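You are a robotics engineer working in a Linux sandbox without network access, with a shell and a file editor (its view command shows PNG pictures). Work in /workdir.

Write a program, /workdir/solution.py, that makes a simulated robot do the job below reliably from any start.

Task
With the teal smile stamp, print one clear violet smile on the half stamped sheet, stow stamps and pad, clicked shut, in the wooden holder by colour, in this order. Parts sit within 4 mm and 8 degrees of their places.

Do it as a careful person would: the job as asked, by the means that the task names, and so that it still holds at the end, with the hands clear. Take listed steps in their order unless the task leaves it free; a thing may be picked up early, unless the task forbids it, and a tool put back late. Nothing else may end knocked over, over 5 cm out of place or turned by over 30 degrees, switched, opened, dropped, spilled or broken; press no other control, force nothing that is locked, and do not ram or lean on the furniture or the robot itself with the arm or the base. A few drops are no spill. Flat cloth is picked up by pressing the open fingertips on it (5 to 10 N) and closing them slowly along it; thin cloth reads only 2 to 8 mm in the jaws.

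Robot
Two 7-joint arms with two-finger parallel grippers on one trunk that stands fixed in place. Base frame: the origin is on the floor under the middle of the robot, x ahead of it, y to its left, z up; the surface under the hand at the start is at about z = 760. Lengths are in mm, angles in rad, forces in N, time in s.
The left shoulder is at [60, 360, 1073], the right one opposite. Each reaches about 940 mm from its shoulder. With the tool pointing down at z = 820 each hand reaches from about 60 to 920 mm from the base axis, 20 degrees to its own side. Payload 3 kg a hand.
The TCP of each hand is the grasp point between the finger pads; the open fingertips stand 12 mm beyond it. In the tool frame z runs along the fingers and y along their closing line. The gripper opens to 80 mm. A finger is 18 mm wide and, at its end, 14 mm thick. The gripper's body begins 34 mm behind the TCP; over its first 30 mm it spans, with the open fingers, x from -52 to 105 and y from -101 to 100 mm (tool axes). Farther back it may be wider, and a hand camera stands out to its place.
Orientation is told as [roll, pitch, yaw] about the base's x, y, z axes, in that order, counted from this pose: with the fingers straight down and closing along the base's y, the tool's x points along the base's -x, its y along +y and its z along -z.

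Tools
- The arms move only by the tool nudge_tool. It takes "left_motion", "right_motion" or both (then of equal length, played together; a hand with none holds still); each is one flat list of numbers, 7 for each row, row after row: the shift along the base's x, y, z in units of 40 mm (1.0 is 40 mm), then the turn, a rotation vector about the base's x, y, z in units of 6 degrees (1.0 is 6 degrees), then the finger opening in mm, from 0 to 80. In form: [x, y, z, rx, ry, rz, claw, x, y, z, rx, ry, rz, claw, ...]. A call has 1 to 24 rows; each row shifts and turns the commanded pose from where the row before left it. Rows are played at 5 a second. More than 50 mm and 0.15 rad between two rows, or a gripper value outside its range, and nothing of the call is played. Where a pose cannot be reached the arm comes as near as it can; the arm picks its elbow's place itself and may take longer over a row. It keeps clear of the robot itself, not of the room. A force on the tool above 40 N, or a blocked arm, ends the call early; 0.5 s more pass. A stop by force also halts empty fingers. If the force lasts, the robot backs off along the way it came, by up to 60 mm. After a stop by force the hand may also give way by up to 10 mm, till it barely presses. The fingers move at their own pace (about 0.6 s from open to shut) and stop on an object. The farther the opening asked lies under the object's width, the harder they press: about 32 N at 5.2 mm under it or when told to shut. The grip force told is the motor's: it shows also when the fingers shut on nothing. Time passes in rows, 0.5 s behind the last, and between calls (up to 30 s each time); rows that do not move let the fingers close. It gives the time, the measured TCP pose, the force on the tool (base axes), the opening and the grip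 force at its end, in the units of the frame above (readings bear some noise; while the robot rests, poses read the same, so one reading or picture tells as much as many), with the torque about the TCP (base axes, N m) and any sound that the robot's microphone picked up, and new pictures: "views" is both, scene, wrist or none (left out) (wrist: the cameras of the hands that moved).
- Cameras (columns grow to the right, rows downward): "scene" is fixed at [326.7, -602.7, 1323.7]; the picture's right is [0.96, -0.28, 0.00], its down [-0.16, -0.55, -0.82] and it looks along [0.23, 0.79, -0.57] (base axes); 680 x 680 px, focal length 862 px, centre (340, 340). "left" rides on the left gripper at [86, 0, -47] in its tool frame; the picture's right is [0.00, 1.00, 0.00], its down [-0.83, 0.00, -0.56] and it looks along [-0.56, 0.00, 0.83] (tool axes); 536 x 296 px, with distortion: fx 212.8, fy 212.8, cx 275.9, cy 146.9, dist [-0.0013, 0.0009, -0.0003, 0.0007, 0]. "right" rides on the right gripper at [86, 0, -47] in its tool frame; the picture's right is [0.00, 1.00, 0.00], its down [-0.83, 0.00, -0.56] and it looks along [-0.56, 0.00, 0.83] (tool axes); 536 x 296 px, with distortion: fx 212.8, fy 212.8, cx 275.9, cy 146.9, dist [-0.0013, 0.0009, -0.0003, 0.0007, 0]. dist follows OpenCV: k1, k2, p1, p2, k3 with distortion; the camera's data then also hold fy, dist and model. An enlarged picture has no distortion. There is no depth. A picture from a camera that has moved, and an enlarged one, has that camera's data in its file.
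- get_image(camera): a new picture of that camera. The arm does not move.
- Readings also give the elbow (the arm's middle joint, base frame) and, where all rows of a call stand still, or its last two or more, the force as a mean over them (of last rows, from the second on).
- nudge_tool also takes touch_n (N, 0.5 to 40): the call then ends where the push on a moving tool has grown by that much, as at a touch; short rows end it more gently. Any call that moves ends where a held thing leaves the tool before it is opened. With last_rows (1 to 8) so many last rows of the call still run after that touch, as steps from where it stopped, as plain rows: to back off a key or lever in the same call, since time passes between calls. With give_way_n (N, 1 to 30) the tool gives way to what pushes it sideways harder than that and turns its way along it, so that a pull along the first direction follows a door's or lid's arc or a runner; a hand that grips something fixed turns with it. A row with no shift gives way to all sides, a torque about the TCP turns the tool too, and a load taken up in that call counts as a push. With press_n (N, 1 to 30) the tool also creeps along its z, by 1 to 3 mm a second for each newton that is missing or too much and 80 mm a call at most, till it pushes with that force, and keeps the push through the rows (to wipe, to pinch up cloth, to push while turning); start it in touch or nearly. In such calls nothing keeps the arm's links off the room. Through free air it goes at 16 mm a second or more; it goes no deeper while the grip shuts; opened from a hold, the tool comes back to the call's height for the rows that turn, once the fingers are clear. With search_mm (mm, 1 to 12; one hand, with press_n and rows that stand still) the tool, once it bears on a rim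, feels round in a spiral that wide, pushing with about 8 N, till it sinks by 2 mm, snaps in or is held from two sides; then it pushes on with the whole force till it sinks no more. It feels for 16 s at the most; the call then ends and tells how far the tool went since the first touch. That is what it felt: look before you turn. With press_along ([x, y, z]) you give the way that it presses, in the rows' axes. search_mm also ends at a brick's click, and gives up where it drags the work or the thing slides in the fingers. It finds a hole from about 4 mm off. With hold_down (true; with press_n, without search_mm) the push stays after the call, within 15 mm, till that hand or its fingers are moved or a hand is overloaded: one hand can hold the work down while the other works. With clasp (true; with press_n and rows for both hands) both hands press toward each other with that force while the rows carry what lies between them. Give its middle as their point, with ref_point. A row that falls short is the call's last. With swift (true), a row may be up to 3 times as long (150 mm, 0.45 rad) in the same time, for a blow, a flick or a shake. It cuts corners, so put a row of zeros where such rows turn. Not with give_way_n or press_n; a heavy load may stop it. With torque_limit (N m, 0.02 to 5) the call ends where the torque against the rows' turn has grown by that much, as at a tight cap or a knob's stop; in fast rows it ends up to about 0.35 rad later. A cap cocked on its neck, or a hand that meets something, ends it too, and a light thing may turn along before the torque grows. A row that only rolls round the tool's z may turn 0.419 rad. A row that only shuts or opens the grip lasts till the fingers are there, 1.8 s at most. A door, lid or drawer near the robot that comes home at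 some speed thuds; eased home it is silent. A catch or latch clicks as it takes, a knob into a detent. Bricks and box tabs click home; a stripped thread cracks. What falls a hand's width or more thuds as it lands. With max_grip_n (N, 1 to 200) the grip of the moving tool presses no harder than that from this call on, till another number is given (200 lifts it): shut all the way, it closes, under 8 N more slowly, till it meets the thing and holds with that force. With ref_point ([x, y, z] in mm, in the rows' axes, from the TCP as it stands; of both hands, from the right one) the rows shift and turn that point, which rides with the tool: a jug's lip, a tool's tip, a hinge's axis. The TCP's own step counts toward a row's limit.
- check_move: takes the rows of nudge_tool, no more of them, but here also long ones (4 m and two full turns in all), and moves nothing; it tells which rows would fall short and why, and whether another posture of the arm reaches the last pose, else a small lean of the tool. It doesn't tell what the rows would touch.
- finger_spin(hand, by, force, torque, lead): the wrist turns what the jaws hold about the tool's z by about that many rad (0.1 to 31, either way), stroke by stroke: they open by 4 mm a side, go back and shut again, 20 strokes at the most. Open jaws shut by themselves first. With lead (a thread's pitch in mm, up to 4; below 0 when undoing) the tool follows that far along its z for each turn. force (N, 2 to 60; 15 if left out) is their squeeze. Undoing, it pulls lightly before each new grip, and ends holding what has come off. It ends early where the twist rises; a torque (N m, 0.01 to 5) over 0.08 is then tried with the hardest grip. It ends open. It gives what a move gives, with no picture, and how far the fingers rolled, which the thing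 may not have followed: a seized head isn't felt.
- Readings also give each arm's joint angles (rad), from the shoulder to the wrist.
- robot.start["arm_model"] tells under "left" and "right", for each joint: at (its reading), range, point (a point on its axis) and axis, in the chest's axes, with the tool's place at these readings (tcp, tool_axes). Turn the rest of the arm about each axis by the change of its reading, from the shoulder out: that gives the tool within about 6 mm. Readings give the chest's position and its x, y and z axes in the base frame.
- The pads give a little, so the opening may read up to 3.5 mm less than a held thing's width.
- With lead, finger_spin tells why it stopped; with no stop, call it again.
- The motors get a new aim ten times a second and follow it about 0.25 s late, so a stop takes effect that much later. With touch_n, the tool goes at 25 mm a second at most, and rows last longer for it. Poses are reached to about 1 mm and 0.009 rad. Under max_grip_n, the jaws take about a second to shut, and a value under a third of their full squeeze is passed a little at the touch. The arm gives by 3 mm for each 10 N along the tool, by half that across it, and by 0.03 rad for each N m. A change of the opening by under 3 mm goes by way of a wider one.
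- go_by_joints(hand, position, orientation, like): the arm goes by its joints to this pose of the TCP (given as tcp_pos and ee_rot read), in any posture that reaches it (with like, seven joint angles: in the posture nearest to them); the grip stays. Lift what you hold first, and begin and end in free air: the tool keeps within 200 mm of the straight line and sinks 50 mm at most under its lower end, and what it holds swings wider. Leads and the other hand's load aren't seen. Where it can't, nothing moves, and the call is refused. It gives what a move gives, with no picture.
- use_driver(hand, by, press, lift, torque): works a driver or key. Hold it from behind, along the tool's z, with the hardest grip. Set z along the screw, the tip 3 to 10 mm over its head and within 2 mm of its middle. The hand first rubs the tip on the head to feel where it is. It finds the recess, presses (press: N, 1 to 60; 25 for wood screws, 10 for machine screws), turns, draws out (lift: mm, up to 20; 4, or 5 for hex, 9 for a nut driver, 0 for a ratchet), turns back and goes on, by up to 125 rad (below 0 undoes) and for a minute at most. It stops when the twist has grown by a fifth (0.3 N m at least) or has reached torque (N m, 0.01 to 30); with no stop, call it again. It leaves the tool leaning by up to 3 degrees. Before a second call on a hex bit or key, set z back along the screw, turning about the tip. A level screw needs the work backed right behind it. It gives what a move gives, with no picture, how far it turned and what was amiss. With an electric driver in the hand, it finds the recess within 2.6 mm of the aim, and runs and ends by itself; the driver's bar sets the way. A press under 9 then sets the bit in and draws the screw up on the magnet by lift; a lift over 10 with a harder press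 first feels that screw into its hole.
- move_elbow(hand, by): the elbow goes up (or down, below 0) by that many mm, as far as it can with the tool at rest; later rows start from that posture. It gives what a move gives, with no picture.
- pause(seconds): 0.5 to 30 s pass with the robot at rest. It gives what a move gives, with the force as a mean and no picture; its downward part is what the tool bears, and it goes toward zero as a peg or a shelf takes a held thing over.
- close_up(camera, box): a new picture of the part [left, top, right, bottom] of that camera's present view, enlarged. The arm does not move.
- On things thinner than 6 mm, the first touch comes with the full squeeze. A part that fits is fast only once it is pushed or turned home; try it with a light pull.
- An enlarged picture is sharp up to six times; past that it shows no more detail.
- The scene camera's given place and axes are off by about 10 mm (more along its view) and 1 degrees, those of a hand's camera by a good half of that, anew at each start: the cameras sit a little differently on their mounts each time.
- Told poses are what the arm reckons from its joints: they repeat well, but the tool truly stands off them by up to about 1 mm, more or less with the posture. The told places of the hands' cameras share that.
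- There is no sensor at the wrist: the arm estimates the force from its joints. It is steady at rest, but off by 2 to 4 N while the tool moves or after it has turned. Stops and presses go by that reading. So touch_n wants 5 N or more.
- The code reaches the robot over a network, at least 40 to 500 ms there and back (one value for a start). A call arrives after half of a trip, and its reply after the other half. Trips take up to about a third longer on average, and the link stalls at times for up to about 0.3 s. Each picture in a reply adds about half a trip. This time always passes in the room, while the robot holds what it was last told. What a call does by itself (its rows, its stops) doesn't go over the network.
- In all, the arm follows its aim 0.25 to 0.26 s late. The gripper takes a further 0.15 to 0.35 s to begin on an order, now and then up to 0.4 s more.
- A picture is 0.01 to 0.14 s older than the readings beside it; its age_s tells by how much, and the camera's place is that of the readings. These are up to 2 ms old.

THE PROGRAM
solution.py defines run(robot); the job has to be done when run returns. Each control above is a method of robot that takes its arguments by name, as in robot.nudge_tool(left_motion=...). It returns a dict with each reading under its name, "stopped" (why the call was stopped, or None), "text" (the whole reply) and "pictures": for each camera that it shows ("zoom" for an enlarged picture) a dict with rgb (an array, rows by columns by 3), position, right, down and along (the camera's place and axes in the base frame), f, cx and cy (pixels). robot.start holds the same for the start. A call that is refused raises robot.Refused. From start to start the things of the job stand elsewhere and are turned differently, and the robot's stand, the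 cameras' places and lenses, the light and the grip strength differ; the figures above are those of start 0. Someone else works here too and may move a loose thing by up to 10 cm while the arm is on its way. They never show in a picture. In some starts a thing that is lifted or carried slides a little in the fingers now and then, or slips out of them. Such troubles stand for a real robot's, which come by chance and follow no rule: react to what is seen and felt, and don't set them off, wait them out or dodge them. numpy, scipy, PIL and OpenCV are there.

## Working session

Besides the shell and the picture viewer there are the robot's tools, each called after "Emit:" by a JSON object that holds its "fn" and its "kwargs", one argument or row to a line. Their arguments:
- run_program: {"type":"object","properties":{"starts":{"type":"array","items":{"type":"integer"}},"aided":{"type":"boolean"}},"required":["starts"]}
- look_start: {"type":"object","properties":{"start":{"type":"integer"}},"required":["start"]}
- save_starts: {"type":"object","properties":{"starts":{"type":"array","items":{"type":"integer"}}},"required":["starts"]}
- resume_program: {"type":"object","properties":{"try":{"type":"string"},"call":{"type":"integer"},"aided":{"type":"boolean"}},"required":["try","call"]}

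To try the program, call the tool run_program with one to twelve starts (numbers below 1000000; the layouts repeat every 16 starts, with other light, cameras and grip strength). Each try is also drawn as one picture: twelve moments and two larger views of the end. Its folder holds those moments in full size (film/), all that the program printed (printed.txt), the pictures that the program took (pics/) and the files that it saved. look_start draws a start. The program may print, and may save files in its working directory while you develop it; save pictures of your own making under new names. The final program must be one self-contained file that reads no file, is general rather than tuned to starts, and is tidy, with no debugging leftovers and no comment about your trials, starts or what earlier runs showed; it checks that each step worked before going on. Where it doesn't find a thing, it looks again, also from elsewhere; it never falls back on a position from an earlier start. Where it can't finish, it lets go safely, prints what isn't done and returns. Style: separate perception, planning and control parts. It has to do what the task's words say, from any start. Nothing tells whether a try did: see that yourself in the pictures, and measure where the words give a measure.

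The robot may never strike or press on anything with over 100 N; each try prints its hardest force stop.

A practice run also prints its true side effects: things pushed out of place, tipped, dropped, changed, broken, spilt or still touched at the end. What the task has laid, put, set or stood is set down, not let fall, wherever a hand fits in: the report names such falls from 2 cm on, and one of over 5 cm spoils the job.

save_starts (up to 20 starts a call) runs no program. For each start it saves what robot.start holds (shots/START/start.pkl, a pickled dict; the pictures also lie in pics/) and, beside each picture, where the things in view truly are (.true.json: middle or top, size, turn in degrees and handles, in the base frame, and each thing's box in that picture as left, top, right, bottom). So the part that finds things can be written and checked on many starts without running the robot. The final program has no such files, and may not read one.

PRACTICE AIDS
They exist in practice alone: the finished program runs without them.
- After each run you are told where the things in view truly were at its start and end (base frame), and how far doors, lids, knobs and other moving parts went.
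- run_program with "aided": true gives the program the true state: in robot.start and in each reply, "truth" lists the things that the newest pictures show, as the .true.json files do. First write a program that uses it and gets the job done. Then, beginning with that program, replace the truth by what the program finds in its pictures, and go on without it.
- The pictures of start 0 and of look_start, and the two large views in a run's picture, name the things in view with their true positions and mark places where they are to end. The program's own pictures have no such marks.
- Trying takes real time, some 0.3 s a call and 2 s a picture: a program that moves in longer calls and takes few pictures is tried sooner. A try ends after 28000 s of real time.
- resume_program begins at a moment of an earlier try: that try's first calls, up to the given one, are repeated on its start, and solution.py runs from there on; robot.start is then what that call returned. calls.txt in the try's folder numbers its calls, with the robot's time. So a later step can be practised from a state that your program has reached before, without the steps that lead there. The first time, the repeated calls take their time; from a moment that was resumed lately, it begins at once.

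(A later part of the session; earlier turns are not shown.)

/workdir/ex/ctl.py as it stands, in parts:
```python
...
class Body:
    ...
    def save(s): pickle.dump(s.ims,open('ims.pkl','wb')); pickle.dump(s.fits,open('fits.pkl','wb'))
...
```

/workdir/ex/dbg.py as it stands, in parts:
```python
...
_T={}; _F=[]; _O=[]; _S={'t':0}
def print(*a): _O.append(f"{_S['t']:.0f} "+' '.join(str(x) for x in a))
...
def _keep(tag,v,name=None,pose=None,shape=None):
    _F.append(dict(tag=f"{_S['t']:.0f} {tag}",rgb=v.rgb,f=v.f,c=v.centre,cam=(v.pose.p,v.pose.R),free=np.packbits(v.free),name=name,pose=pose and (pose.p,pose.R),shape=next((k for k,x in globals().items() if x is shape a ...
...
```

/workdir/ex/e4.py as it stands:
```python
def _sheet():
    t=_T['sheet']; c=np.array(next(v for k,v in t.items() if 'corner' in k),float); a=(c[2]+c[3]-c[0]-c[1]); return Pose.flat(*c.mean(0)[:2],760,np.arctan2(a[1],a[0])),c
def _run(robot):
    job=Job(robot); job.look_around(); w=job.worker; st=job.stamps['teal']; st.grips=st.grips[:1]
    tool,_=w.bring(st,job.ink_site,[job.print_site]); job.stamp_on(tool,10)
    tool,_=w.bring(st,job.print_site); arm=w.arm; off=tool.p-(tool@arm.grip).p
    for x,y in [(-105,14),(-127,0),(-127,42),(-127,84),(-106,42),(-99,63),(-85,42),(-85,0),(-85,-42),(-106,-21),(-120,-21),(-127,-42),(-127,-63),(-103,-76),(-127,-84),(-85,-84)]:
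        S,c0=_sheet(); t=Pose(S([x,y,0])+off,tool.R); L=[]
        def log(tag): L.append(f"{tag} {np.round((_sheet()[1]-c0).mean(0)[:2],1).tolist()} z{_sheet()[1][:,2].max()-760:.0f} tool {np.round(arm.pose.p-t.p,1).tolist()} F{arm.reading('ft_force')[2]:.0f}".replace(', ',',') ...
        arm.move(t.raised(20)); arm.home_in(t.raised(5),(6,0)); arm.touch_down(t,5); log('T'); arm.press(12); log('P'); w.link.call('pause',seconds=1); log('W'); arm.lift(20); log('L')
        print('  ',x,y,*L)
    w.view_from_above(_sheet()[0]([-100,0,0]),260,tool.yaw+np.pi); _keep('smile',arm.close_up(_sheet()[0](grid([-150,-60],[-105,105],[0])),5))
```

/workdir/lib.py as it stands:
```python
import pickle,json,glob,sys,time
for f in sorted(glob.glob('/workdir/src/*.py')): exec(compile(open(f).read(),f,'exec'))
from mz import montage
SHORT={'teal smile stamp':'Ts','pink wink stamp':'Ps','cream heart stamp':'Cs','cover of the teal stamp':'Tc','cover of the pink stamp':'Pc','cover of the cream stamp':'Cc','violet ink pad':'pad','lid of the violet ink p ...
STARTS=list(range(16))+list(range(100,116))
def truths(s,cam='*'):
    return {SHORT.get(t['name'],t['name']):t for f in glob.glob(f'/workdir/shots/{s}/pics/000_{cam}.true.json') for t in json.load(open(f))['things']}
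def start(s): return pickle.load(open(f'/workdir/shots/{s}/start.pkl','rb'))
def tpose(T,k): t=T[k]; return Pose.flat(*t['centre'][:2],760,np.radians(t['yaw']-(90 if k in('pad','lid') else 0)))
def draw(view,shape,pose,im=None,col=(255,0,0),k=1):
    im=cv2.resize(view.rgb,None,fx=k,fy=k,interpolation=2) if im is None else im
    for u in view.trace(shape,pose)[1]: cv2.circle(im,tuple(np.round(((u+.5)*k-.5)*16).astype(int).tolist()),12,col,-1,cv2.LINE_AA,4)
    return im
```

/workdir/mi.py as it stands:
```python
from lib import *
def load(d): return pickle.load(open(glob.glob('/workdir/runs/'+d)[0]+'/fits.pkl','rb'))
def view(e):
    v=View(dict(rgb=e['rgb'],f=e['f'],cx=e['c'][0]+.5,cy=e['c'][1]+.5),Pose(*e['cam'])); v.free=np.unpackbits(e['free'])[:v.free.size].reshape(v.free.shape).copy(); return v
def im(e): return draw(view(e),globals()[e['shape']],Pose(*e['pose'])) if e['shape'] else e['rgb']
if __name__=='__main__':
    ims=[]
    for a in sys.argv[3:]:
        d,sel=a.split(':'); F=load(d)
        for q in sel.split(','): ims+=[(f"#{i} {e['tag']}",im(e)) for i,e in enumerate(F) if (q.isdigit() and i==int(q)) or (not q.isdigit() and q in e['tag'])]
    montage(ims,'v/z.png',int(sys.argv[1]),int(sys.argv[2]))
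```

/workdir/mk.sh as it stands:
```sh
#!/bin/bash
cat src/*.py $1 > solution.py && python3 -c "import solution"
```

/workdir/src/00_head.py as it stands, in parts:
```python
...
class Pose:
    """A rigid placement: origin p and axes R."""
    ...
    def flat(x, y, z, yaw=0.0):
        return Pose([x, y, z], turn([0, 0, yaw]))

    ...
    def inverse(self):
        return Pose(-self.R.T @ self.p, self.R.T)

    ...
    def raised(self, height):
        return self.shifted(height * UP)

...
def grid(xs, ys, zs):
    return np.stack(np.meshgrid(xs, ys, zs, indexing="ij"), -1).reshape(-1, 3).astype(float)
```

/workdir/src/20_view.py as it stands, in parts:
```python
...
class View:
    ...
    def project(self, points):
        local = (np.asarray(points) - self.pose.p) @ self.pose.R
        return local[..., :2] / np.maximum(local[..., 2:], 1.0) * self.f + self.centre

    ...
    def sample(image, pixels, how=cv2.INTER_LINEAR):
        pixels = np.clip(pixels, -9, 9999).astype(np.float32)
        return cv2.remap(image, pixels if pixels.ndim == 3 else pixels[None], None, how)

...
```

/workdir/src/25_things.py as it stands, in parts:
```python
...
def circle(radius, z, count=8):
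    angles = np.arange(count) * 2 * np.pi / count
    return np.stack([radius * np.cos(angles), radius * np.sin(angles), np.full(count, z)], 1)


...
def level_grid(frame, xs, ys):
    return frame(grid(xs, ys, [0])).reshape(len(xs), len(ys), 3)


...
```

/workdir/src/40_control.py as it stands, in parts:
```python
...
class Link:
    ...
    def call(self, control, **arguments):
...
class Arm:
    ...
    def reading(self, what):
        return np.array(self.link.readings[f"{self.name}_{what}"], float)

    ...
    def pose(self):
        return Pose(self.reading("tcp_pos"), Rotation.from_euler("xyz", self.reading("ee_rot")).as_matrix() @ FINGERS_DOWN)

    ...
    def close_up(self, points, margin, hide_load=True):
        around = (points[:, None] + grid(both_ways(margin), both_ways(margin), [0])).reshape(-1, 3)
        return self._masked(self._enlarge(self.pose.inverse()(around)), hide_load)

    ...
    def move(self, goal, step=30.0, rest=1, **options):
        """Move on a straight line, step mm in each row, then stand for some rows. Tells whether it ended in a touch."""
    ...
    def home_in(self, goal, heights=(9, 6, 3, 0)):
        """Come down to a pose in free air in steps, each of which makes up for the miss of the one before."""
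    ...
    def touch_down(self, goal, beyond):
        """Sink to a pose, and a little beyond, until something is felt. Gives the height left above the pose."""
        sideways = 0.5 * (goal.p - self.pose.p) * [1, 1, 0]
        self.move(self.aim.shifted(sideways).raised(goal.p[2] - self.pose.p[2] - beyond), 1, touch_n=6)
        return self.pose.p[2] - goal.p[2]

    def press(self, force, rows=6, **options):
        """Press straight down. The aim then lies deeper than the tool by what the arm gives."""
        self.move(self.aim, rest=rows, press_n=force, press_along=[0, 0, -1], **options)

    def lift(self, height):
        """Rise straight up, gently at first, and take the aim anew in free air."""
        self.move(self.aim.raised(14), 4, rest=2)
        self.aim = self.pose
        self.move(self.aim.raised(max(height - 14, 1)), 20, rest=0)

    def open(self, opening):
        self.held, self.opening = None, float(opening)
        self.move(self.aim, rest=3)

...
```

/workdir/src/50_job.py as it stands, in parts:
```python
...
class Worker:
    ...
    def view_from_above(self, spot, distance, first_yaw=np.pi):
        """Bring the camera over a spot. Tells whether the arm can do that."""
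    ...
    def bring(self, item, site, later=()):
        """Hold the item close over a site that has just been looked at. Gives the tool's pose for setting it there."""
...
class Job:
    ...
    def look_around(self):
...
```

Emit:
{"fn": "run_program", "kwargs": {
  "starts": [3],
  "aided": true
}}

```text
start 3: the program ran to its end; ended at 60 s after 56 calls; force stops 0; side effects: none; picture: runs/018_start3/film.png
truly, at the start (base frame, mm): teal smile stamp middle [805.0, -163.0, 780.0], turned -71.0 degrees; half stamped sheet middle [673.0, -441.0, 760.0], its own corners [[513.0, -355.0, 760.0], [539.0, -564.0, 760.0], [834.0, -527.0, 760.0], [808.0, -319.0, 761.0]], 100% lying open; wooden stamp holder middle [736.0, 10.0, 774.0], turned -144.0 degrees; violet ink pad middle [636.0, -260.0, 766.0], turned -93.0 degrees; cover of the teal stamp middle [576.0, -155.0, 763.0], turned -36.0 degrees; cover of the pink stamp middle [553.0, 55.0, 763.0], turned -162.0 degrees; cover of the cream stamp middle [597.0, -83.0, 763.0], turned -71.0 degrees; lid of the violet ink pad middle [809.0, -253.0, 766.0], turned -95.0 degrees; pink wink stamp middle [647.0, -172.0, 780.0], turned 13.0 degrees; cream heart stamp middle [893.0, -95.0, 780.0], turned 53.0 degrees
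truly, at the end (base frame, mm): teal smile stamp middle [601.0, -457.0, 780.0], turned -119.0 degrees; half stamped sheet middle [673.0, -441.0, 760.0], its own corners [[513.0, -355.0, 760.0], [539.0, -564.0, 760.0], [834.0, -527.0, 760.0], [808.0, -319.0, 761.0]], 100% lying open; wooden stamp holder middle [736.0, 10.0, 774.0], turned -144.0 degrees; violet ink pad middle [637.0, -260.0, 766.0], turned -93.0 degrees; cover of the teal stamp middle [576.0, -155.0, 763.0], turned -36.0 degrees; cover of the pink stamp middle [553.0, 55.0, 763.0], turned -162.0 degrees; cover of the cream stamp middle [597.0, -83.0, 763.0], turned -71.0 degrees; lid of the violet ink pad middle [809.0, -253.0, 766.0], turned -95.0 degrees; pink wink stamp middle [647.0, -172.0, 780.0], turned 13.0 degrees; cream heart stamp middle [893.0, -95.0, 780.0], turned 53.0 degrees
60 !! CRASH Traceback (most recent call last):
  File "solution.py", line 1589, in run
    try: _run(robot)
         ~~~~^^^^^^^
  File "solution.py", | 60 cpu 5
```

```bash
cd /workdir && grep ' T \[' runs/018_start3/out.txt; python3 mi.py 1000 1 018_start3:smile
```

```text
Traceback (most recent call last):
  File "/workdir/mi.py", line 11, in <module>
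    montage(ims,'v/z.png',int(sys.argv[1]),int(sys.argv[2]))
    ~~~~~~~^^^^^^^^^^^^^^^^^^^^^^^^^^^^^^^^^^^^^^^^^^^^^^^^^
  File "/workdir/mz.py", line 8, in montage
    cv2.imwrite(out,np.vstack([np.hstack([c for c,_ in cs[i:i+cols]])[:max(h for _,h in cs[i:i+cols])] for i in range(0,len(cs),cols)]))
                    ~~~~~~~~~^^^^^^^^^^^^^^^^^^^^^^^^^^^^^^^^^^^^^^^^^^^^^^^^^^^^^^^^^^^^^^^^^^^^^^^^^^^^^^^^^^^^^^^^^^^^^^^^^^^^^^^^^^
ValueError: need at least one array to concatenate
```

```bash
cd /workdir && tail -4 runs/018_start3/out.txt | cut -c1-200; sed -i "s/next(v for k,v in t.items() if 'corner' in k)/t['own_corners']/" ex/e4.py; ./mk.sh "ex/dbg.py ex/e4.py"
```

```text
    raise Trouble(f"the {thing.name} slipped out of the fingers")
<run_path>.Trouble: the teal stamp slipped out of the fingers

60 cpu 5
```

```bash
cd /workdir && grep -E 'STOP|held|heard|touch|press' runs/018_start3/out.txt | cut -c1-170; tail -6 runs/018_start3/calls.txt; grep -E 'STOP|heard' runs/017_start{2,7}/out.txt | cut -c1-120
```

```text
43    #20 held teal stamp w 18.6 sup 0.65 0.75 (0,)
46    #23 held teal stamp w 18.6 sup 0.66 0.76 (0,)
53    touch [-0.2, 0.1, 0.6] w 18.6 ([636.0, -263.0, 792.0], -15.0, 0)
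54    press 10 [637.3, -262.9, 802.6] [-2.3, -1.2, 10.6] ([637.0, -263.0, 792.0], -15.0, 0)
60    heard thud
51 51.4 s nudge_tool
52 52.6 s pause
53 54.4 s nudge_tool
54 56.2 s nudge_tool
55 57.2 s nudge_tool
56 60.4 s go_by_joints
runs/017_start2/out.txt:77 !! STOP nudge_tool stopped in row 1 (right hand): the held thing left the tool; the commanded
runs/017_start2/out.txt:158    heard snap
runs/017_start2/out.txt:226    heard snap
runs/017_start2/out.txt:300    heard snap
runs/017_start2/out.txt:436    heard snap
runs/017_start7/out.txt:132 !! STOP go_by_joints stopped (right hand): the held thing left the tool; the commanded pose 
```

Emit:
{"fn": "run_program", "kwargs": {
  "starts": [1],
  "aided": true
}}

```text
start 1: the program ran to its end; ended at 242 s after 177 calls; force stops 0; side effects: stamped sheet was pushed out of place; teal stamp is still touched; picture: runs/019_start1/film.png
truly, at the start (base frame, mm): teal smile stamp middle [789.0, -122.0, 780.0], turned -82.0 degrees; half stamped sheet middle [723.0, -391.0, 760.0], its own corners [[563.0, -305.0, 760.0], [589.0, -514.0, 760.0], [884.0, -477.0, 760.0], [858.0, -269.0, 761.0]], 100% lying open; wooden stamp holder middle [762.0, 31.0, 774.0], turned -88.0 degrees; violet ink pad middle [658.0, -233.0, 766.0], turned -78.0 degrees; cover of the teal stamp middle [657.0, -111.0, 763.0], turned -172.0 degrees; cover of the pink stamp middle [630.0, -20.0, 763.0], turned 22.0 degrees; cover of the cream stamp middle [596.0, -127.0, 763.0], turned 77.0 degrees; lid of the violet ink pad middle [798.0, -207.0, 766.0], turned -108.0 degrees; pink wink stamp middle [705.0, -128.0, 780.0], turned 40.0 degrees; cream heart stamp middle [889.0, -113.0, 780.0], turned 9.0 degrees
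truly, at the end (base frame, mm): teal smile stamp middle [850.0, -528.0, 801.0], turned 123.0 degrees; half stamped sheet middle [928.0, -425.0, 760.0], its own corners [[756.0, -368.0, 760.0], [817.0, -569.0, 760.0], [1101.0, -482.0, 760.0], [1040.0, -281.0, 761.0]], 100% lying open; wooden stamp holder middle [762.0, 31.0, 774.0], turned -88.0 degrees; violet ink pad middle [658.0, -233.0, 766.0], turned -78.0 degrees; cover of the teal stamp middle [657.0, -111.0, 763.0], turned -172.0 degrees; cover of the pink stamp middle [630.0, -20.0, 763.0], turned 22.0 degrees; cover of the cream stamp middle [596.0, -127.0, 763.0], turned 77.0 degrees; lid of the violet ink pad middle [798.0, -207.0, 766.0], turned -108.0 degrees; pink wink stamp middle [705.0, -128.0, 780.0], turned 40.0 degrees; cream heart stamp middle [889.0, -113.0, 780.0], turned 9.0 degrees
241 !! CRASH Traceback (most recent call last):
  File "solution.py", line 1589, in run
    try: _run(robot)
         ~~~~^^^^^^^
  File "solution.py" | 241 cpu 5
```

```bash
cd /workdir && grep ' T \[' runs/019_start1/out.txt; python3 mi.py 1000 1 019_start1:smile 2>&1 | tail -1
```

```text
74    -105 14 T [0.0,0.0] z1 tool [0.3,-0.3,0.2] F-1 P [0.0,0.0] z1 tool [1.5,0.2,-0.3] F13 W [0.0,0.0] z1 tool [1.8,0.2,-0.3] F13 L [-0.5,0.2] z1 tool [-0.5,0.3,13.0] F-3
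87    -127 0 T [0.0,0.0] z1 tool [0.6,-0.1,0.5] F1 P [0.0,0.0] z1 tool [0.9,-0.2,-0.3] F11 W [0.0,0.0] z1 tool [1.0,-0.3,-0.3] F11 L [0.0,0.0] z1 tool [-0.2,-0.6,14.0] F-1
101    -127 42 T [0.0,0.0] z1 tool [0.1,-0.4,0.2] F2 P [0.0,0.0] z1 tool [0.6,-0.2,-0.2] F12 W [0.0,0.0] z1 tool [0.8,-0.2,-0.2] F12 L [0.0,0.0] z1 tool [-0.0,0.4,15.6] F-2
115    -127 84 T [0.0,0.0] z1 tool [0.3,0.0,-0.1] F-0 P [0.0,0.0] z1 tool [1.0,0.0,-0.3] F12 W [0.0,0.0] z1 tool [1.2,-0.1,-0.3] F10 L [0.0,0.0] z1 tool [0.4,-0.5,14.2] F-4
128    -106 42 T [2.0,0.0] z1 tool [0.4,-0.0,0.8] F1 P [2.0,0.0] z1 tool [1.1,0.7,-0.3] F13 W [2.0,0.0] z1 tool [1.3,0.7,-0.3] F12 L [-1.2,-1.5] z1 tool [-0.5,0.6,12.8] F-2
142    -99 63 T [18.8,-1.0] z1 tool [0.2,0.6,0.2] F-2 P [41.5,4.0] z1 tool [1.7,0.7,-0.3] F11 W [41.8,3.8] z1 tool [1.9,0.7,-0.3] F12 L [39.0,4.2] z15 tool [0.2,0.2,13.6] F-2
156    -85 42 T [56.8,-11.5] z2 tool [0.6,-0.1,0.1] F-0 P [57.2,-11.8] z2 tool [1.3,0.0,0.0] F12 W [57.2,-11.8] z2 tool [1.4,0.1,0.0] F11 L [55.0,-11.8] z14 tool [-0.2,0.4,12.2] F-2
170    -85 0 T [62.2,-45.5] z2 tool [0.4,0.2,0.2] F-0 P [62.2,-45.5] z2 tool [1.3,0.2,-0.1] F12 W [62.2,-45.5] z2 tool [1.5,0.1,-0.1] F12 L [62.2,-45.5] z1 tool [-0.1,-0.5,13.7] F-2
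183    -85 -42 T [0.0,0.0] z1 tool [0.7,-0.1,0.2] F5 P [0.0,0.0] z1 tool [1.6,-0.3,0.4] F12 W [0.0,0.0] z1 tool [1.9,-0.3,0.4] F11 L [-5.0,1.5] z1 tool [-0.4,0.2,11.3] F-2
196    -106 -21 T [43.0,12.5] z1 tool [0.4,-0.4,0.5] F1 P [48.0,14.0] z1 tool [1.0,-0.4,0.2] F12 W [48.0,14.0] z1 tool [1.1,-0.4,0.2] F12 L [48.0,14.0] z1 tool [-0.4,-0.2,14.0] F-1
210    -120 -21 T [7.5,5.0] z1 tool [-0.2,-0.0,0.8] F1 P [7.5,5.0] z1 tool [1.1,-0.3,0.2] F11 W [7.5,5.0] z1 tool [1.3,-0.3,0.2] F11 L [7.5,5.0] z1 tool [-0.1,-0.2,12.0] F-1
223    -127 -42 T [0.0,0.0] z1 tool [0.6,-0.0,0.8] F1 P [0.0,0.0] z1 tool [1.0,-0.3,0.2] F11 W [0.0,0.0] z1 tool [1.2,-0.4,0.2] F10 L [0.0,0.0] z1 tool [-0.6,-0.2,11.4] F-3
237    -127 -63 T [0.0,0.0] z1 tool [0.7,-0.3,1.3] F2 P [0.0,0.0] z1 tool [1.3,-0.3,0.4] F12 W [0.0,0.0] z1 tool [1.4,-0.3,0.4] F12 L [0.0,0.0] z1 tool [0.1,-0.1,11.2] F-2
ValueError: need at least one array to concatenate
```

```bash
cd /workdir && python3 - <<'E'
s=open('ex/e4.py').read()
s=s.replace("[(-105,14),(-127,0),(-127,42),(-127,84),(-106,42),(-99,63),(-85,42),(-85,0),(-85,-42),(-106,-21),(-120,-21),(-127,-42),(-127,-63),(-103,-76),(-127,-84),(-85,-84)]","[(x,y) for x in(-127,-105,-83) for y in(-80,-57,-34,-11,12,35,58,81)]")
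s=s.replace("arm.home_in(t.raised(5),(6,0)); arm.touch_down(t,5); log('T'); arm.press(12); log('P'); w.link.call('pause',seconds=1); log('W'); arm.lift(20); log('L')","arm.home_in(t.raised(5),(6,0)); arm.press(12,rows=4); log('P'); arm.move(arm.aim.raised(30),30,rest=2); arm.aim=arm.pose; log('L')")
open('ex/e5.py','w').write(s)
E
./mk.sh "ex/dbg.py ex/e5.py"
```

```text
(no output)
```

Emit:
{"fn": "run_program", "kwargs": {
  "starts": [1],
  "aided": true
}}

```text
start 1: the program ran to its end; ended at 105 s after 92 calls; force stops 0; side effects: stamped sheet was pushed out of place; teal stamp is still touched; picture: runs/020_start1/film.png
truly, at the start (base frame, mm): teal smile stamp middle [789.0, -122.0, 780.0], turned -82.0 degrees; half stamped sheet middle [723.0, -391.0, 760.0], its own corners [[563.0, -305.0, 760.0], [589.0, -514.0, 760.0], [884.0, -477.0, 760.0], [858.0, -269.0, 761.0]], 100% lying open; wooden stamp holder middle [762.0, 31.0, 774.0], turned -88.0 degrees; violet ink pad middle [658.0, -233.0, 766.0], turned -78.0 degrees; cover of the teal stamp middle [657.0, -111.0, 763.0], turned -172.0 degrees; cover of the pink stamp middle [630.0, -20.0, 763.0], turned 22.0 degrees; cover of the cream stamp middle [596.0, -127.0, 763.0], turned 77.0 degrees; lid of the violet ink pad middle [798.0, -207.0, 766.0], turned -108.0 degrees; pink wink stamp middle [705.0, -128.0, 780.0], turned 40.0 degrees; cream heart stamp middle [889.0, -113.0, 780.0], turned 9.0 degrees
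truly, at the end (base frame, mm): teal smile stamp middle [632.0, -252.0, 792.0], turned 165.0 degrees; half stamped sheet middle [753.0, -325.0, 764.0], its own corners [[666.0, -166.0, 773.0], [574.0, -354.0, 761.0], [841.0, -484.0, 760.0], [933.0, -295.0, 761.0]], 100% lying open; wooden stamp holder middle [762.0, 31.0, 774.0], turned -88.0 degrees; violet ink pad middle [660.0, -232.0, 766.0], turned -78.0 degrees; cover of the teal stamp middle [657.0, -111.0, 763.0], turned -172.0 degrees; cover of the pink stamp middle [630.0, -20.0, 763.0], turned 22.0 degrees; cover of the cream stamp middle [596.0, -127.0, 763.0], turned 77.0 degrees; lid of the violet ink pad middle [807.0, -200.0, 766.0], turned -114.0 degrees; pink wink stamp middle [705.0, -128.0, 780.0], turned 40.0 degrees; cream heart stamp middle [889.0, -113.0, 780.0], turned 9.0 degrees
105 !! CRASH Traceback (most recent call last):
  File "solution.py", line 1589, in run
    try: _run(robot)
         ~~~~^^^^^^^
  File "solution.py" | 105 cpu 5
```

```bash
cd /workdir && grep ' P \[' runs/020_start1/out.txt; python3 mi.py 1000 1 020_start1:smile 2>&1 | tail -1
```

```text
62    -127 -80 P [0.0,0.0] z1 tool [0.9,0.1,-0.1] F9 L [-0.5,-0.2] z1 tool [-0.3,0.3,26.1] F-0
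68    -127 -57 P [0.0,0.0] z1 tool [0.8,-0.1,-0.0] F11 L [0.0,0.0] z1 tool [-0.1,-0.0,24.1] F-3
74    -127 -34 P [0.0,0.0] z1 tool [1.9,-0.0,-0.1] F11 L [0.0,0.0] z1 tool [0.6,0.3,24.3] F-3
81    -127 -11 P [0.0,0.0] z1 tool [1.3,-0.2,-0.1] F12 L [0.0,0.0] z1 tool [-0.4,-0.2,23.8] F-1
87    -127 12 P [5.0,1.2] z1 tool [0.8,-0.4,-0.0] F11 L [11.0,1.8] z24 tool [0.3,0.2,24.7] F-1
93    -127 35 P [12.0,19.2] z7 tool [0.8,0.3,-0.0] F10 L [9.8,19.2] z25 tool [0.3,0.2,24.8] F-1
100    -127 58 P [9.8,24.8] z23 tool [0.5,0.2,0.1] F12 L [7.2,25.8] z24 tool [0.2,-0.2,23.8] F-2
ValueError: need at least one array to concatenate
```

```bash
cd /workdir && cat > ex/e6.py <<'E'
def _sheet():
    t=_T['sheet']; c=np.array(t['own_corners'],float); a=(c[2]+c[3]-c[0]-c[1]); return Pose.flat(*c.mean(0)[:2],760,np.arctan2(a[1],a[0])),c
PLAN=[(x,y,f) for x,f in((-83,3),(-105,4.5),(-127,6)) for y in(-80,-57,-34,-11,12,35,58,81)]
def _run(robot):
    job=Job(robot); job.look_around(); w=job.worker; st=job.stamps['teal']; st.grips=st.grips[:1]
    tool,_=w.bring(st,job.ink_site,[job.print_site]); arm=w.arm; off=tool.p-(tool@arm.grip).p
    try:
      for x,y,f in PLAN:
        arm.move(tool.raised(25),45,rest=0); arm.move(tool.raised(4),10); arm.press(10,rows=4); arm.move(arm.aim.raised(30),30,rest=2); arm.aim=arm.pose
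        S,c0=_sheet(); t=Pose(S([x,y,0])+off,tool.R); L=[]
        if S.p[1]>-370 or S.p[0]>780: break
        def log(tag): L.append(f"{tag} {np.round((_sheet()[1]-c0).mean(0)[:2],1).tolist()} z{_sheet()[1][:,2].max()-760:.0f} {np.round(arm.pose.p-t.p,1).tolist() if tag=='P' else ''} F{arm.reading('ft_force')[2]:.0f}".replace(', ',','))
        arm.move(t.raised(30),45,rest=0); arm.move(t.raised(10),10,rest=0); arm.move(t.raised(3),4); arm.press(f,rows=5); log('P'); arm.move(arm.aim.raised(30),30,rest=2); arm.aim=arm.pose; log('L')
        print('  ',x,y,f,*L)
        if _sheet()[1][:,2].max()>765: arm.move(arm.aim.raised(40),10,rest=20); print('   stuck',_sheet()[1][:,2].max())
    except Trouble as t: print(t)
    w.view_from_above(_sheet()[0]([-100,0,0]),260,np.pi); _keep('smile',arm.close_up(_sheet()[0](grid([-150,-60],[-105,105],[0])),5))
E
./mk.sh "ex/dbg.py ex/e6.py"
```

```text
(no output)
```

Emit:
{"fn": "run_program", "kwargs": {
  "starts": [1],
  "aided": true
}}

```text
start 1: the program ran to its end; ended at 347 s after 259 calls; force stops 0; side effects: teal stamp is still touched; picture: runs/021_start1/film.png
truly, at the start (base frame, mm): teal smile stamp middle [789.0, -122.0, 780.0], turned -82.0 degrees; half stamped sheet middle [723.0, -391.0, 760.0], its own corners [[563.0, -305.0, 760.0], [589.0, -514.0, 760.0], [884.0, -477.0, 760.0], [858.0, -269.0, 761.0]], 100% lying open; wooden stamp holder middle [762.0, 31.0, 774.0], turned -88.0 degrees; violet ink pad middle [658.0, -233.0, 766.0], turned -78.0 degrees; cover of the teal stamp middle [657.0, -111.0, 763.0], turned -172.0 degrees; cover of the pink stamp middle [630.0, -20.0, 763.0], turned 22.0 degrees; cover of the cream stamp middle [596.0, -127.0, 763.0],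 turned 77.0 degrees; lid of the violet ink pad middle [798.0, -207.0, 766.0], turned -108.0 degrees; pink wink stamp middle [705.0, -128.0, 780.0], turned 40.0 degrees; cream heart stamp middle [889.0, -113.0, 780.0], turned 9.0 degrees
truly, at the end (base frame, mm): teal smile stamp middle [635.0, -426.0, 935.0], turned 66.0 degrees; half stamped sheet middle [751.0, -392.0, 760.0], its own corners [[579.0, -334.0, 760.0], [639.0, -535.0, 760.0], [924.0, -449.0, 760.0], [863.0, -248.0, 761.0]], 100% lying open; wooden stamp holder middle [762.0, 31.0, 774.0], turned -88.0 degrees; violet ink pad middle [681.0, -226.0, 766.0], turned -78.0 degrees; cover of the teal stamp middle [657.0, -111.0, 763.0], turned -172.0 degrees; cover of the pink stamp middle [630.0, -20.0, 763.0], turned 22.0 degrees; cover of the cream stamp middle [596.0, -127.0, 763.0], turned 77.0 degrees; lid of the violet ink pad middle [798.0, -207.0, 766.0], turned -108.0 degrees; pink wink stamp middle [705.0, -128.0, 780.0], turned 40.0 degrees; cream heart stamp middle [889.0, -113.0, 780.0], turned 9.0 degrees
346 cpu 6
```

```bash
cd /workdir && grep -E ' P \[|stuck' runs/021_start1/out.txt; python3 mi.py 1000 1 021_start1:smile 2>&1 | tail -1
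```

```text
50    -83 -80 3 P [0.0,0.0] z1 [0.2,-0.5,0.2] F2 L [0.0,0.0] z1  F-2
62    -83 -57 3 P [5.2,-0.2] z1 [0.6,-0.6,0.3] F3 L [5.0,0.0] z1  F-3
75    -83 -34 3 P [0.0,0.0] z1 [0.5,-0.7,0.2] F2 L [0.0,0.0] z1  F-3
88    -83 -11 3 P [-0.2,-0.2] z1 [0.7,-0.4,0.2] F5 L [0.2,0.0] z1  F-2
100    -83 12 3 P [-0.2,0.8] z1 [0.3,0.3,-0.0] F4 L [0.2,1.2] z1  F-3
112    -83 35 3 P [0.0,0.0] z1 [0.9,0.7,-0.0] F4 L [0.0,0.0] z1  F-3
124    -83 58 3 P [0.0,0.0] z1 [0.9,0.4,0.2] F3 L [0.0,0.0] z1  F-4
136    -83 81 3 P [0.0,0.0] z1 [0.7,0.3,0.2] F2 L [0.0,0.0] z1  F-4
148    -105 -80 4.5 P [0.0,0.0] z1 [0.3,-0.6,0.1] F4 L [0.0,0.0] z1  F-3
161    -105 -57 4.5 P [7.0,1.0] z1 [0.9,-0.2,-0.0] F3 L [9.0,-4.0] z1  F-2
174    -105 -34 4.5 P [6.5,0.5] z1 [0.6,-0.6,-0.0] F4 L [6.2,0.5] z1  F-3
186    -105 -11 4.5 P [0.0,0.0] z1 [0.7,0.1,-0.1] F4 L [0.0,0.0] z1  F-2
198    -105 12 4.5 P [0.0,0.0] z1 [1.4,-0.4,-0.0] F5 L [0.0,0.0] z1  F-3
210    -105 35 4.5 P [0.0,0.0] z1 [1.4,0.3,-0.2] F5 L [0.0,0.0] z1  F-2
224    -105 58 4.5 P [0.0,0.0] z1 [0.9,0.6,-0.0] F5 L [-0.2,0.0] z1  F-2
236    -105 81 4.5 P [0.0,0.0] z1 [1.2,0.1,-0.1] F5 L [0.0,0.0] z1  F-2
249    -127 -80 6 P [0.0,0.0] z1 [0.9,0.1,0.2] F6 L [0.0,0.0] z1  F-2
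264    -127 -57 6 P [0.0,0.0] z1 [1.0,-0.3,-0.0] F7 L [-0.2,0.2] z1  F-2
276    -127 -34 6 P [0.0,0.0] z1 [1.4,-0.6,-0.0] F7 L [-0.2,0.2] z1  F-2
289    -127 -11 6 P [4.5,1.5] z1 [0.9,-0.3,-0.1] F4 L [4.0,1.2] z1  F-2
304    -127 12 6 P [0.0,0.0] z1 [1.0,0.0,-0.2] F6 L [-0.2,0.0] z1  F-3
316    -127 35 6 P [7.2,-1.0] z1 [0.7,0.0,-0.1] F6 L [7.2,-1.2] z1  F-3
328    -127 58 6 P [0.0,0.0] z1 [1.1,0.4,-0.1] F6 L [-0.5,0.2] z1  F-2
340    -127 81 6 P [-2.5,1.5] z1 [0.6,0.1,-0.2] F6 L [-2.8,1.2] z1  F-4
```

View /workdir/v/z.png

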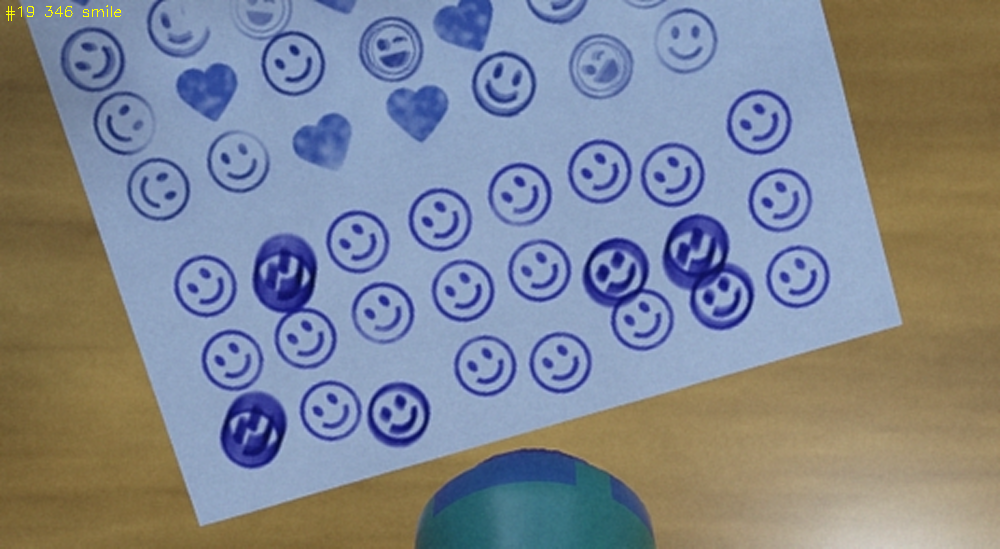

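```bash
cd /workdir && cat > ex/e7.py <<'E'
def _sheet():
    t=_T['sheet']; c=np.array(t['own_corners'],float); a=(c[2]+c[3]-c[0]-c[1]); return Pose.flat(*c.mean(0)[:2],760,np.arctan2(a[1],a[0])),c
def _rows(arm,zs,**k):
    arm.link.call('nudge_tool',**{arm.name+'_motion':[v for z in zs for v in (0,0,z/40,0,0,0,0)]},**k); arm.aim=arm.aim.raised(sum(zs))
def _do(arm,how):
    if how=='a': _rows(arm,[-9,0,30,0])
    elif how=='b': _rows(arm,[-9,0,0,0,30,0])
    elif how=='c': _rows(arm,[10,0,0,-19,0,30,0])
    else: arm.press(how,rows=5); arm.move(arm.aim.raised(30),30,rest=2); arm.aim=arm.pose
def _run(robot):
    job=Job(robot); job.look_around(); w=job.worker; st=job.stamps['teal']; st.grips=st.grips[:1]
    plan=PLAN(round(robot.start['left_tcp_pos'][0]))
    tool,_=w.bring(st,job.ink_site,[job.print_site]); arm=w.arm; off=tool.p-(tool@arm.grip).p; R=[]
    try:
      for x,y,f in plan:
        tool=Pose(np.r_[_T['pad']['centre'][:2],771.4]+off,tool.R)
        arm.move(tool.raised(25),45,rest=0); arm.move(tool.raised(4),10); arm.press(10,rows=4); arm.move(arm.aim.raised(30),30,rest=2); arm.aim=arm.pose
        S,c0=_sheet(); t=Pose(S([x,y,0])+off,tool.R)
        if np.linalg.norm(S.p-job.sheet.pose.p)>70: break
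        arm.move(t.raised(30),45,rest=0); arm.home_in(t.raised(5),(6,0)); a=S.inverse()(arm.pose.p-off)[:2]; _do(arm,f)
        b=_sheet()[0].inverse()(S([*a,0]))[:2]; R.append((a,b,f))
        if np.linalg.norm(b-a)>1.2: print('   moved',x,y,f,'->',np.round(b,1))
        if _sheet()[1][:,2].max()>765: arm.move(arm.aim.raised(40),10,rest=20); print('   stuck',_sheet()[1][:,2].max())
    except Trouble as t: print(t)
    w.view_from_above(_sheet()[0]([-90,0,0]),280,np.pi); S=_sheet()[0]
    for y in(-52,52): _keep('smile',arm.close_up(S(grid([-150,-60],[y-55,y+55],[0])),2)); _F[-1].update(R=R,S=(S.p,S.R))
E
cat > ex/p.py <<'E'
YS=(-80,-57,-34,-11,12,35,58,81)
def PLAN(k): return [(x,y,{465:'a',404:8,416:'c'}[k]) for x in(-83,-105,-127) for y in YS]
E
cat > sm.py <<'E'
from mi import *
rows=[]
for d in sys.argv[1:]:
    E=[e for e in load(d) if 'R' in e]; S=Pose(*E[0]['S']); k=4.5; xs=np.arange(-62,-150,-1/k); parts=[]
    for e,ys in zip(E,(np.arange(-106,0,1/k),np.arange(0,106,1/k))): v=view(e); parts.append(v.sample(v.rgb,v.project(level_grid(S,xs,ys))))
    a=np.hstack(parts).copy()
    for p,q,f in E[0]['R']: cv2.circle(a,(int((p[1]+106)*k),int((-62-p[0])*k)),2,(255,0,0),-1)
    cv2.putText(a,d,(5,14),0,.5,(255,255,0)); rows.append(a)
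cv2.imwrite('v/z.png',np.vstack(rows)[...,::-1])
E
./mk.sh "ex/dbg.py ex/e7.py ex/p.py"
```

```text
(no output)
```

Emit:
{"fn": "run_program", "kwargs": {
  "starts": [1,5,6],
  "aided": true
}}

```text
start 1: the program ran to its end; ended at 323 s after 236 calls; force stops 0; side effects: teal stamp is still touched; picture: runs/022_start1/film.png
truly, at the start (base frame, mm): teal smile stamp middle [789.0, -122.0, 780.0], turned -82.0 degrees; half stamped sheet middle [723.0, -391.0, 760.0], its own corners [[563.0, -305.0, 760.0], [589.0, -514.0, 760.0], [884.0, -477.0, 760.0], [858.0, -269.0, 761.0]], 100% lying open; wooden stamp holder middle [762.0, 31.0, 774.0], turned -88.0 degrees; violet ink pad middle [658.0, -233.0, 766.0], turned -78.0 degrees; cover of the teal stamp middle [657.0, -111.0, 763.0], turned -172.0 degrees; cover of the pink stamp middle [630.0, -20.0, 763.0], turned 22.0 degrees; cover of the cream stamp middle [596.0, -127.0, 763.0], turned 77.0 degrees; lid of the violet ink pad middle [798.0, -207.0, 766.0], turned -108.0 degrees; pink wink stamp middle [705.0, -128.0, 780.0], turned 40.0 degrees; cream heart stamp middle [889.0, -113.0, 780.0], turned 9.0 degrees
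truly, at the end (base frame, mm): teal smile stamp middle [634.0, -408.0, 955.0], turned 66.0 degrees; half stamped sheet middle [741.0, -391.0, 760.0], its own corners [[580.0, -306.0, 760.0], [607.0, -515.0, 760.0], [902.0, -476.0, 760.0], [874.0, -268.0, 761.0]], 100% lying open; wooden stamp holder middle [762.0, 31.0, 774.0], turned -88.0 degrees; violet ink pad middle [674.0, -229.0, 766.0], turned -78.0 degrees; cover of the teal stamp middle [657.0, -111.0, 763.0], turned -172.0 degrees; cover of the pink stamp middle [630.0, -20.0, 763.0], turned 22.0 degrees; cover of the cream stamp middle [596.0, -127.0, 763.0], turned 77.0 degrees; lid of the violet ink pad middle [798.0, -207.0, 766.0], turned -108.0 degrees; pink wink stamp middle [705.0, -128.0, 780.0], turned 40.0 degrees; cream heart stamp middle [889.0, -113.0, 780.0], turned 9.0 degrees
322 cpu 5

start 5: the program ran to its end; ended at 66 s after 58 calls; force stops 0; side effects: teal stamp is still touched; picture: runs/022_start5/film.png
truly, at the start (base frame, mm): teal smile stamp middle [774.0, 39.0, 780.0], turned -96.0 degrees; half stamped sheet middle [673.0, -241.0, 760.0], its own corners [[513.0, -155.0, 760.0], [539.0, -364.0, 760.0], [834.0, -327.0, 760.0], [808.0, -119.0, 761.0]], 100% lying open; wooden stamp holder middle [726.0, 191.0, 774.0], turned -103.0 degrees; violet ink pad middle [614.0, -74.0, 766.0], turned -123.0 degrees; cover of the teal stamp middle [563.0, 37.0, 763.0], turned -91.0 degrees; cover of the pink stamp middle [571.0, 243.0, 763.0], turned -42.0 degrees; cover of the cream stamp middle [575.0, 113.0, 763.0], turned -94.0 degrees; lid of the violet ink pad middle [762.0, -59.0, 766.0], turned -76.0 degrees; pink wink stamp middle [616.0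, 32.0, 780.0], turned -85.0 degrees; cream heart stamp middle [838.0, 41.0, 780.0], turned 149.0 degrees
truly, at the end (base frame, mm): teal smile stamp middle [606.0, -234.0, 864.0], turned -164.0 degrees; half stamped sheet middle [673.0, -241.0, 760.0], its own corners [[513.0, -155.0, 760.0], [539.0, -364.0, 760.0], [834.0, -327.0, 760.0], [808.0, -119.0, 761.0]], 100% lying open; wooden stamp holder middle [726.0, 191.0, 774.0], turned -103.0 degrees; violet ink pad middle [615.0, -74.0, 766.0], turned -123.0 degrees; cover of the teal stamp middle [563.0, 37.0, 763.0], turned -91.0 degrees; cover of the pink stamp middle [571.0, 243.0, 763.0], turned -42.0 degrees; cover of the cream stamp middle [575.0, 113.0, 763.0], turned -94.0 degrees; lid of the violet ink pad middle [762.0, -59.0, 766.0], turned -76.0 degrees; pink wink stamp middle [616.0, 32.0, 780.0], turned -85.0 degrees
62 the left arm fell short of its aim | 66 !! CRASH Traceback (most recent call last):
  File "solution.py", line 1007, in call
    reply = getattr(self.robot, control)(**arguments)
  File " | 66 cpu 6

start 6: the program ran to its end; ended at 362 s after 235 calls; force stops 2, the hardest at 40 N; side effects: stamped sheet was pushed out of place; teal stamp is still touched; picture: runs/022_start6/film.png
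truly, at the start (base frame, mm): teal smile stamp middle [732.0, 11.0, 780.0], turned -92.0 degrees; half stamped sheet middle [673.0, -241.0, 760.0], its own corners [[513.0, -155.0, 760.0], [539.0, -364.0, 760.0], [834.0, -327.0, 760.0], [808.0, -119.0, 761.0]], 100% lying open; wooden stamp holder middle [763.0, 157.0, 774.0], turned -47.0 degrees; violet ink pad middle [583.0, -57.0, 766.0], turned -92.0 degrees; cover of the teal stamp middle [568.0, 40.0, 763.0], turned -104.0 degrees; cover of the pink stamp middle [586.0, 256.0, 763.0], turned 118.0 degrees; cover of the cream stamp middle [595.0, 121.0, 763.0], turned -109.0 degrees; lid of the violet ink pad middle [786.0, -68.0, 766.0], turned -105.0 degrees; pink wink stamp middle [669.0, 25.0, 780.0], turned -5.0 degrees; cream heart stamp middle [828.0, 12.0, 780.0], turned 94.0 degrees
truly, at the end (base frame, mm): teal smile stamp middle [605.0, -197.0, 958.0], turned 73.0 degrees; half stamped sheet middle [713.0, -204.0, 760.0], its own corners [[570.0, -91.0, 760.0], [559.0, -301.0, 760.0], [856.0, -317.0, 760.0], [867.0, -108.0, 761.0]], 100% lying open; wooden stamp holder middle [763.0, 157.0, 774.0], turned -47.0 degrees; violet ink pad middle [605.0, 50.0, 766.0], turned -92.0 degrees; cover of the teal stamp middle [569.0, 98.0, 763.0], turned -102.0 degrees; cover of the pink stamp middle [586.0, 256.0, 763.0], turned 118.0 degrees; cover of the cream stamp middle [595.0, 121.0, 763.0], turned -109.0 degrees; lid of the violet ink pad middle [786.0, -67.0, 766.0], turned -105.0 degrees; pink wink stamp middle [669.0, 25.0, 780.0], turned -5.0 degrees; cream heart stamp middle [828.0, 12.0, 780.0], turned 94.0 degrees
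67 !! STOP nudge_tool stopped in row 6 (right hand): the force on the tool passed its limit at 40 N (the readings are from after the stop); the comman | 275 !! STOP nudge_tool stopped in row 6 (right hand): the force on the tool passed its limit at 40 N (the readings are from after the stop); the comma | 361 cpu 6
```

```bash
cd /workdir && grep -E 'moved|stuck' runs/022_start*/out.txt | cut -c10-; python3 sm.py 022_start{1,5,6} 2>&1 | tail -1
```

```text
start1/out.txt:49    moved -83 -80 a -> [-88.1 -76.9]
start1/out.txt:61    moved -83 -57 a -> [-84.  -57.4]
start1/out.txt:85    moved -83 -11 a -> [-80.7 -11.5]
start1/out.txt:97    moved -83 12 a -> [-85.    8.8]
start1/out.txt:141    moved -105 -80 a -> [-107.9  -78.9]
start1/out.txt:177    moved -105 -11 a -> [-105.9   -9.8]
start1/out.txt:188    moved -105 12 a -> [-102.9   10.9]
start1/out.txt:200    moved -105 35 a -> [-107.3   35.5]
start1/out.txt:211    moved -105 58 a -> [-103.    57.3]
start1/out.txt:235    moved -127 -80 a -> [-130.7  -77.8]
start1/out.txt:247    moved -127 -57 a -> [-124.4  -57.5]
start1/out.txt:259    moved -127 -34 a -> [-124.6  -35.5]
start1/out.txt:270    moved -127 -11 a -> [-130.7   -8.8]
start1/out.txt:293    moved -127 35 a -> [-131.2   36.7]
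start1/out.txt:304    moved -127 58 a -> [-128.2   59.3]
start1/out.txt:316    moved -127 81 a -> [-129.3   80.5]
start5/out.txt:Refused: it found no way there; nothing moved
start5/out.txt:<run_path>.Trouble: the robot refused go_by_joints: it found no way there; nothing moved
start6/out.txt:67    moved -83 -57 c -> [-90.2 -53.3]
start6/out.txt:120    moved -83 35 c -> [-84.8  37.1]
start6/out.txt:171    moved -105 -57 c -> [-110.1  -55. ]
start6/out.txt:198    moved -105 -11 c -> [-106.2  -11.2]
start6/out.txt:211    moved -105 12 c -> [-106.4   13.3]
start6/out.txt:288    moved -127 -34 c -> [-125.   -31.3]
start6/out.txt:302    moved -127 -11 c -> [-129.2   -8.8]
start6/out.txt:315    moved -127 12 c -> [-128.3   12.4]
IndexError: list index out of range
```

```bash
cd /workdir && ls runs/020_start1/film; python3 -c "
import cv2
a=cv2.imread('runs/020_start1/film.png'); print(a.shape); cv2.imwrite('v/z.png',a[600:])"
```

```text
00_0s.png
01_16s.png
02_21s.png
03_34s.png
04_46s.png
05_51s.png
06_62s.png
07_68s.png
08_79s.png
09_92s.png
10_97s.png
11_105s.png
(1000, 1280, 3)
```

View /workdir/v/z.png

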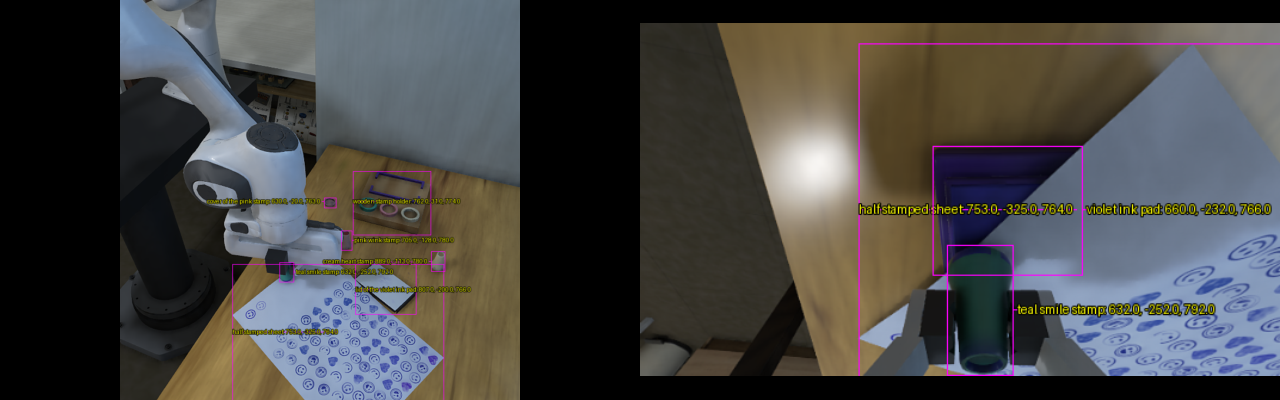

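```bash
cd /workdir && cat > ex/e8.py <<'E'
def _sheet():
    t=_T['sheet']; c=np.array(t['own_corners'],float); a=(c[2]+c[3]-c[0]-c[1]); b=c[0]+c[3]-c[1]-c[2]; a=a*297+np.array([b[1],-b[0],0])*210; return Pose.flat(*c.mean(0)[:2],760,np.arctan2(a[1],a[0])),c
def _run(robot):
    job=Job(robot); job.look_around(); w=job.worker; st=job.stamps['teal']; st.grips=st.grips[:1]; job.spots=np.array([[-100.,0,0]])
    tool,_=w.bring(st,job.print_site); arm=w.arm; off=tool.p-(tool@arm.grip).p; R=[]
    rng=np.random.default_rng(int(robot.start['pictures']['scene']['rgb'].sum()))
    try:
      for i in range(260):
        x,y=rng.uniform([-136,-45],[-66,45])
        S,c0=_sheet(); t=Pose(S([x,y,0])+off,tool.R)
        if np.linalg.norm(S.p-job.sheet.pose.p)>230: break
        arm.move(t.raised(8),45,rest=0); arm.move(t.raised(3),5,rest=0); a=S.inverse()(arm.pose.p-off)[:2]; arm.press(4,rows=3); arm.move(arm.aim.raised(14),14,rest=0); arm.aim=t.raised(10)
        arm.aim=Pose(np.r_[t.p[:2],arm.pose.p[2]],t.R)
        b=_sheet()[0].inverse()(S([*a,0]))[:2]; R.append((*a,*b,_sheet()[1][:,2].max()-760))
        if _sheet()[1][:,2].max()>765: arm.move(arm.aim.raised(60),10,rest=10); print('   stuck',_sheet()[1][:,2].max())
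    except Trouble as t: print(t)
    np.save('scan.npy',R)
E
cat > sc.py <<'E'
import numpy as np,cv2,sys
k=9; im=np.full((80*k,110*k,3),255,np.uint8); P=lambda x,y:(int((y+55)*k),int((-62-x)*k))
for x in range(-140,-60,10): cv2.line(im,P(x,-55),P(x,55),(225,)*3); cv2.putText(im,str(x),P(x,-55),0,.4,(0,0,0))
for y in range(-50,60,10): cv2.line(im,P(-150,y),P(-60,y),(225,)*3); cv2.putText(im,str(y),P(-64,y),0,.4,(0,0,0))
for d in sys.argv[1:]:
    R=np.load(f'runs/{d}/scan.npy'); m=np.hypot(*(R[:,2:4]-R[:,:2]).T); print(d,len(R),(m>1.2).sum(),(R[:,4]>4).sum())
    for r,q in zip(R,m):
        if q>1.2: cv2.arrowedLine(im,P(*r[:2]),P(*r[2:4]),(0,0,255),1,cv2.LINE_AA,tipLength=.1)
        cv2.circle(im,P(*r[:2]),4,(0,0,255) if q>1.2 else (0,160,255) if q>.6 else (0,150,0),-1)
cv2.imwrite('v/z.png',im)
E
./mk.sh "ex/dbg.py ex/e8.py"
```

```text
(no output)
```

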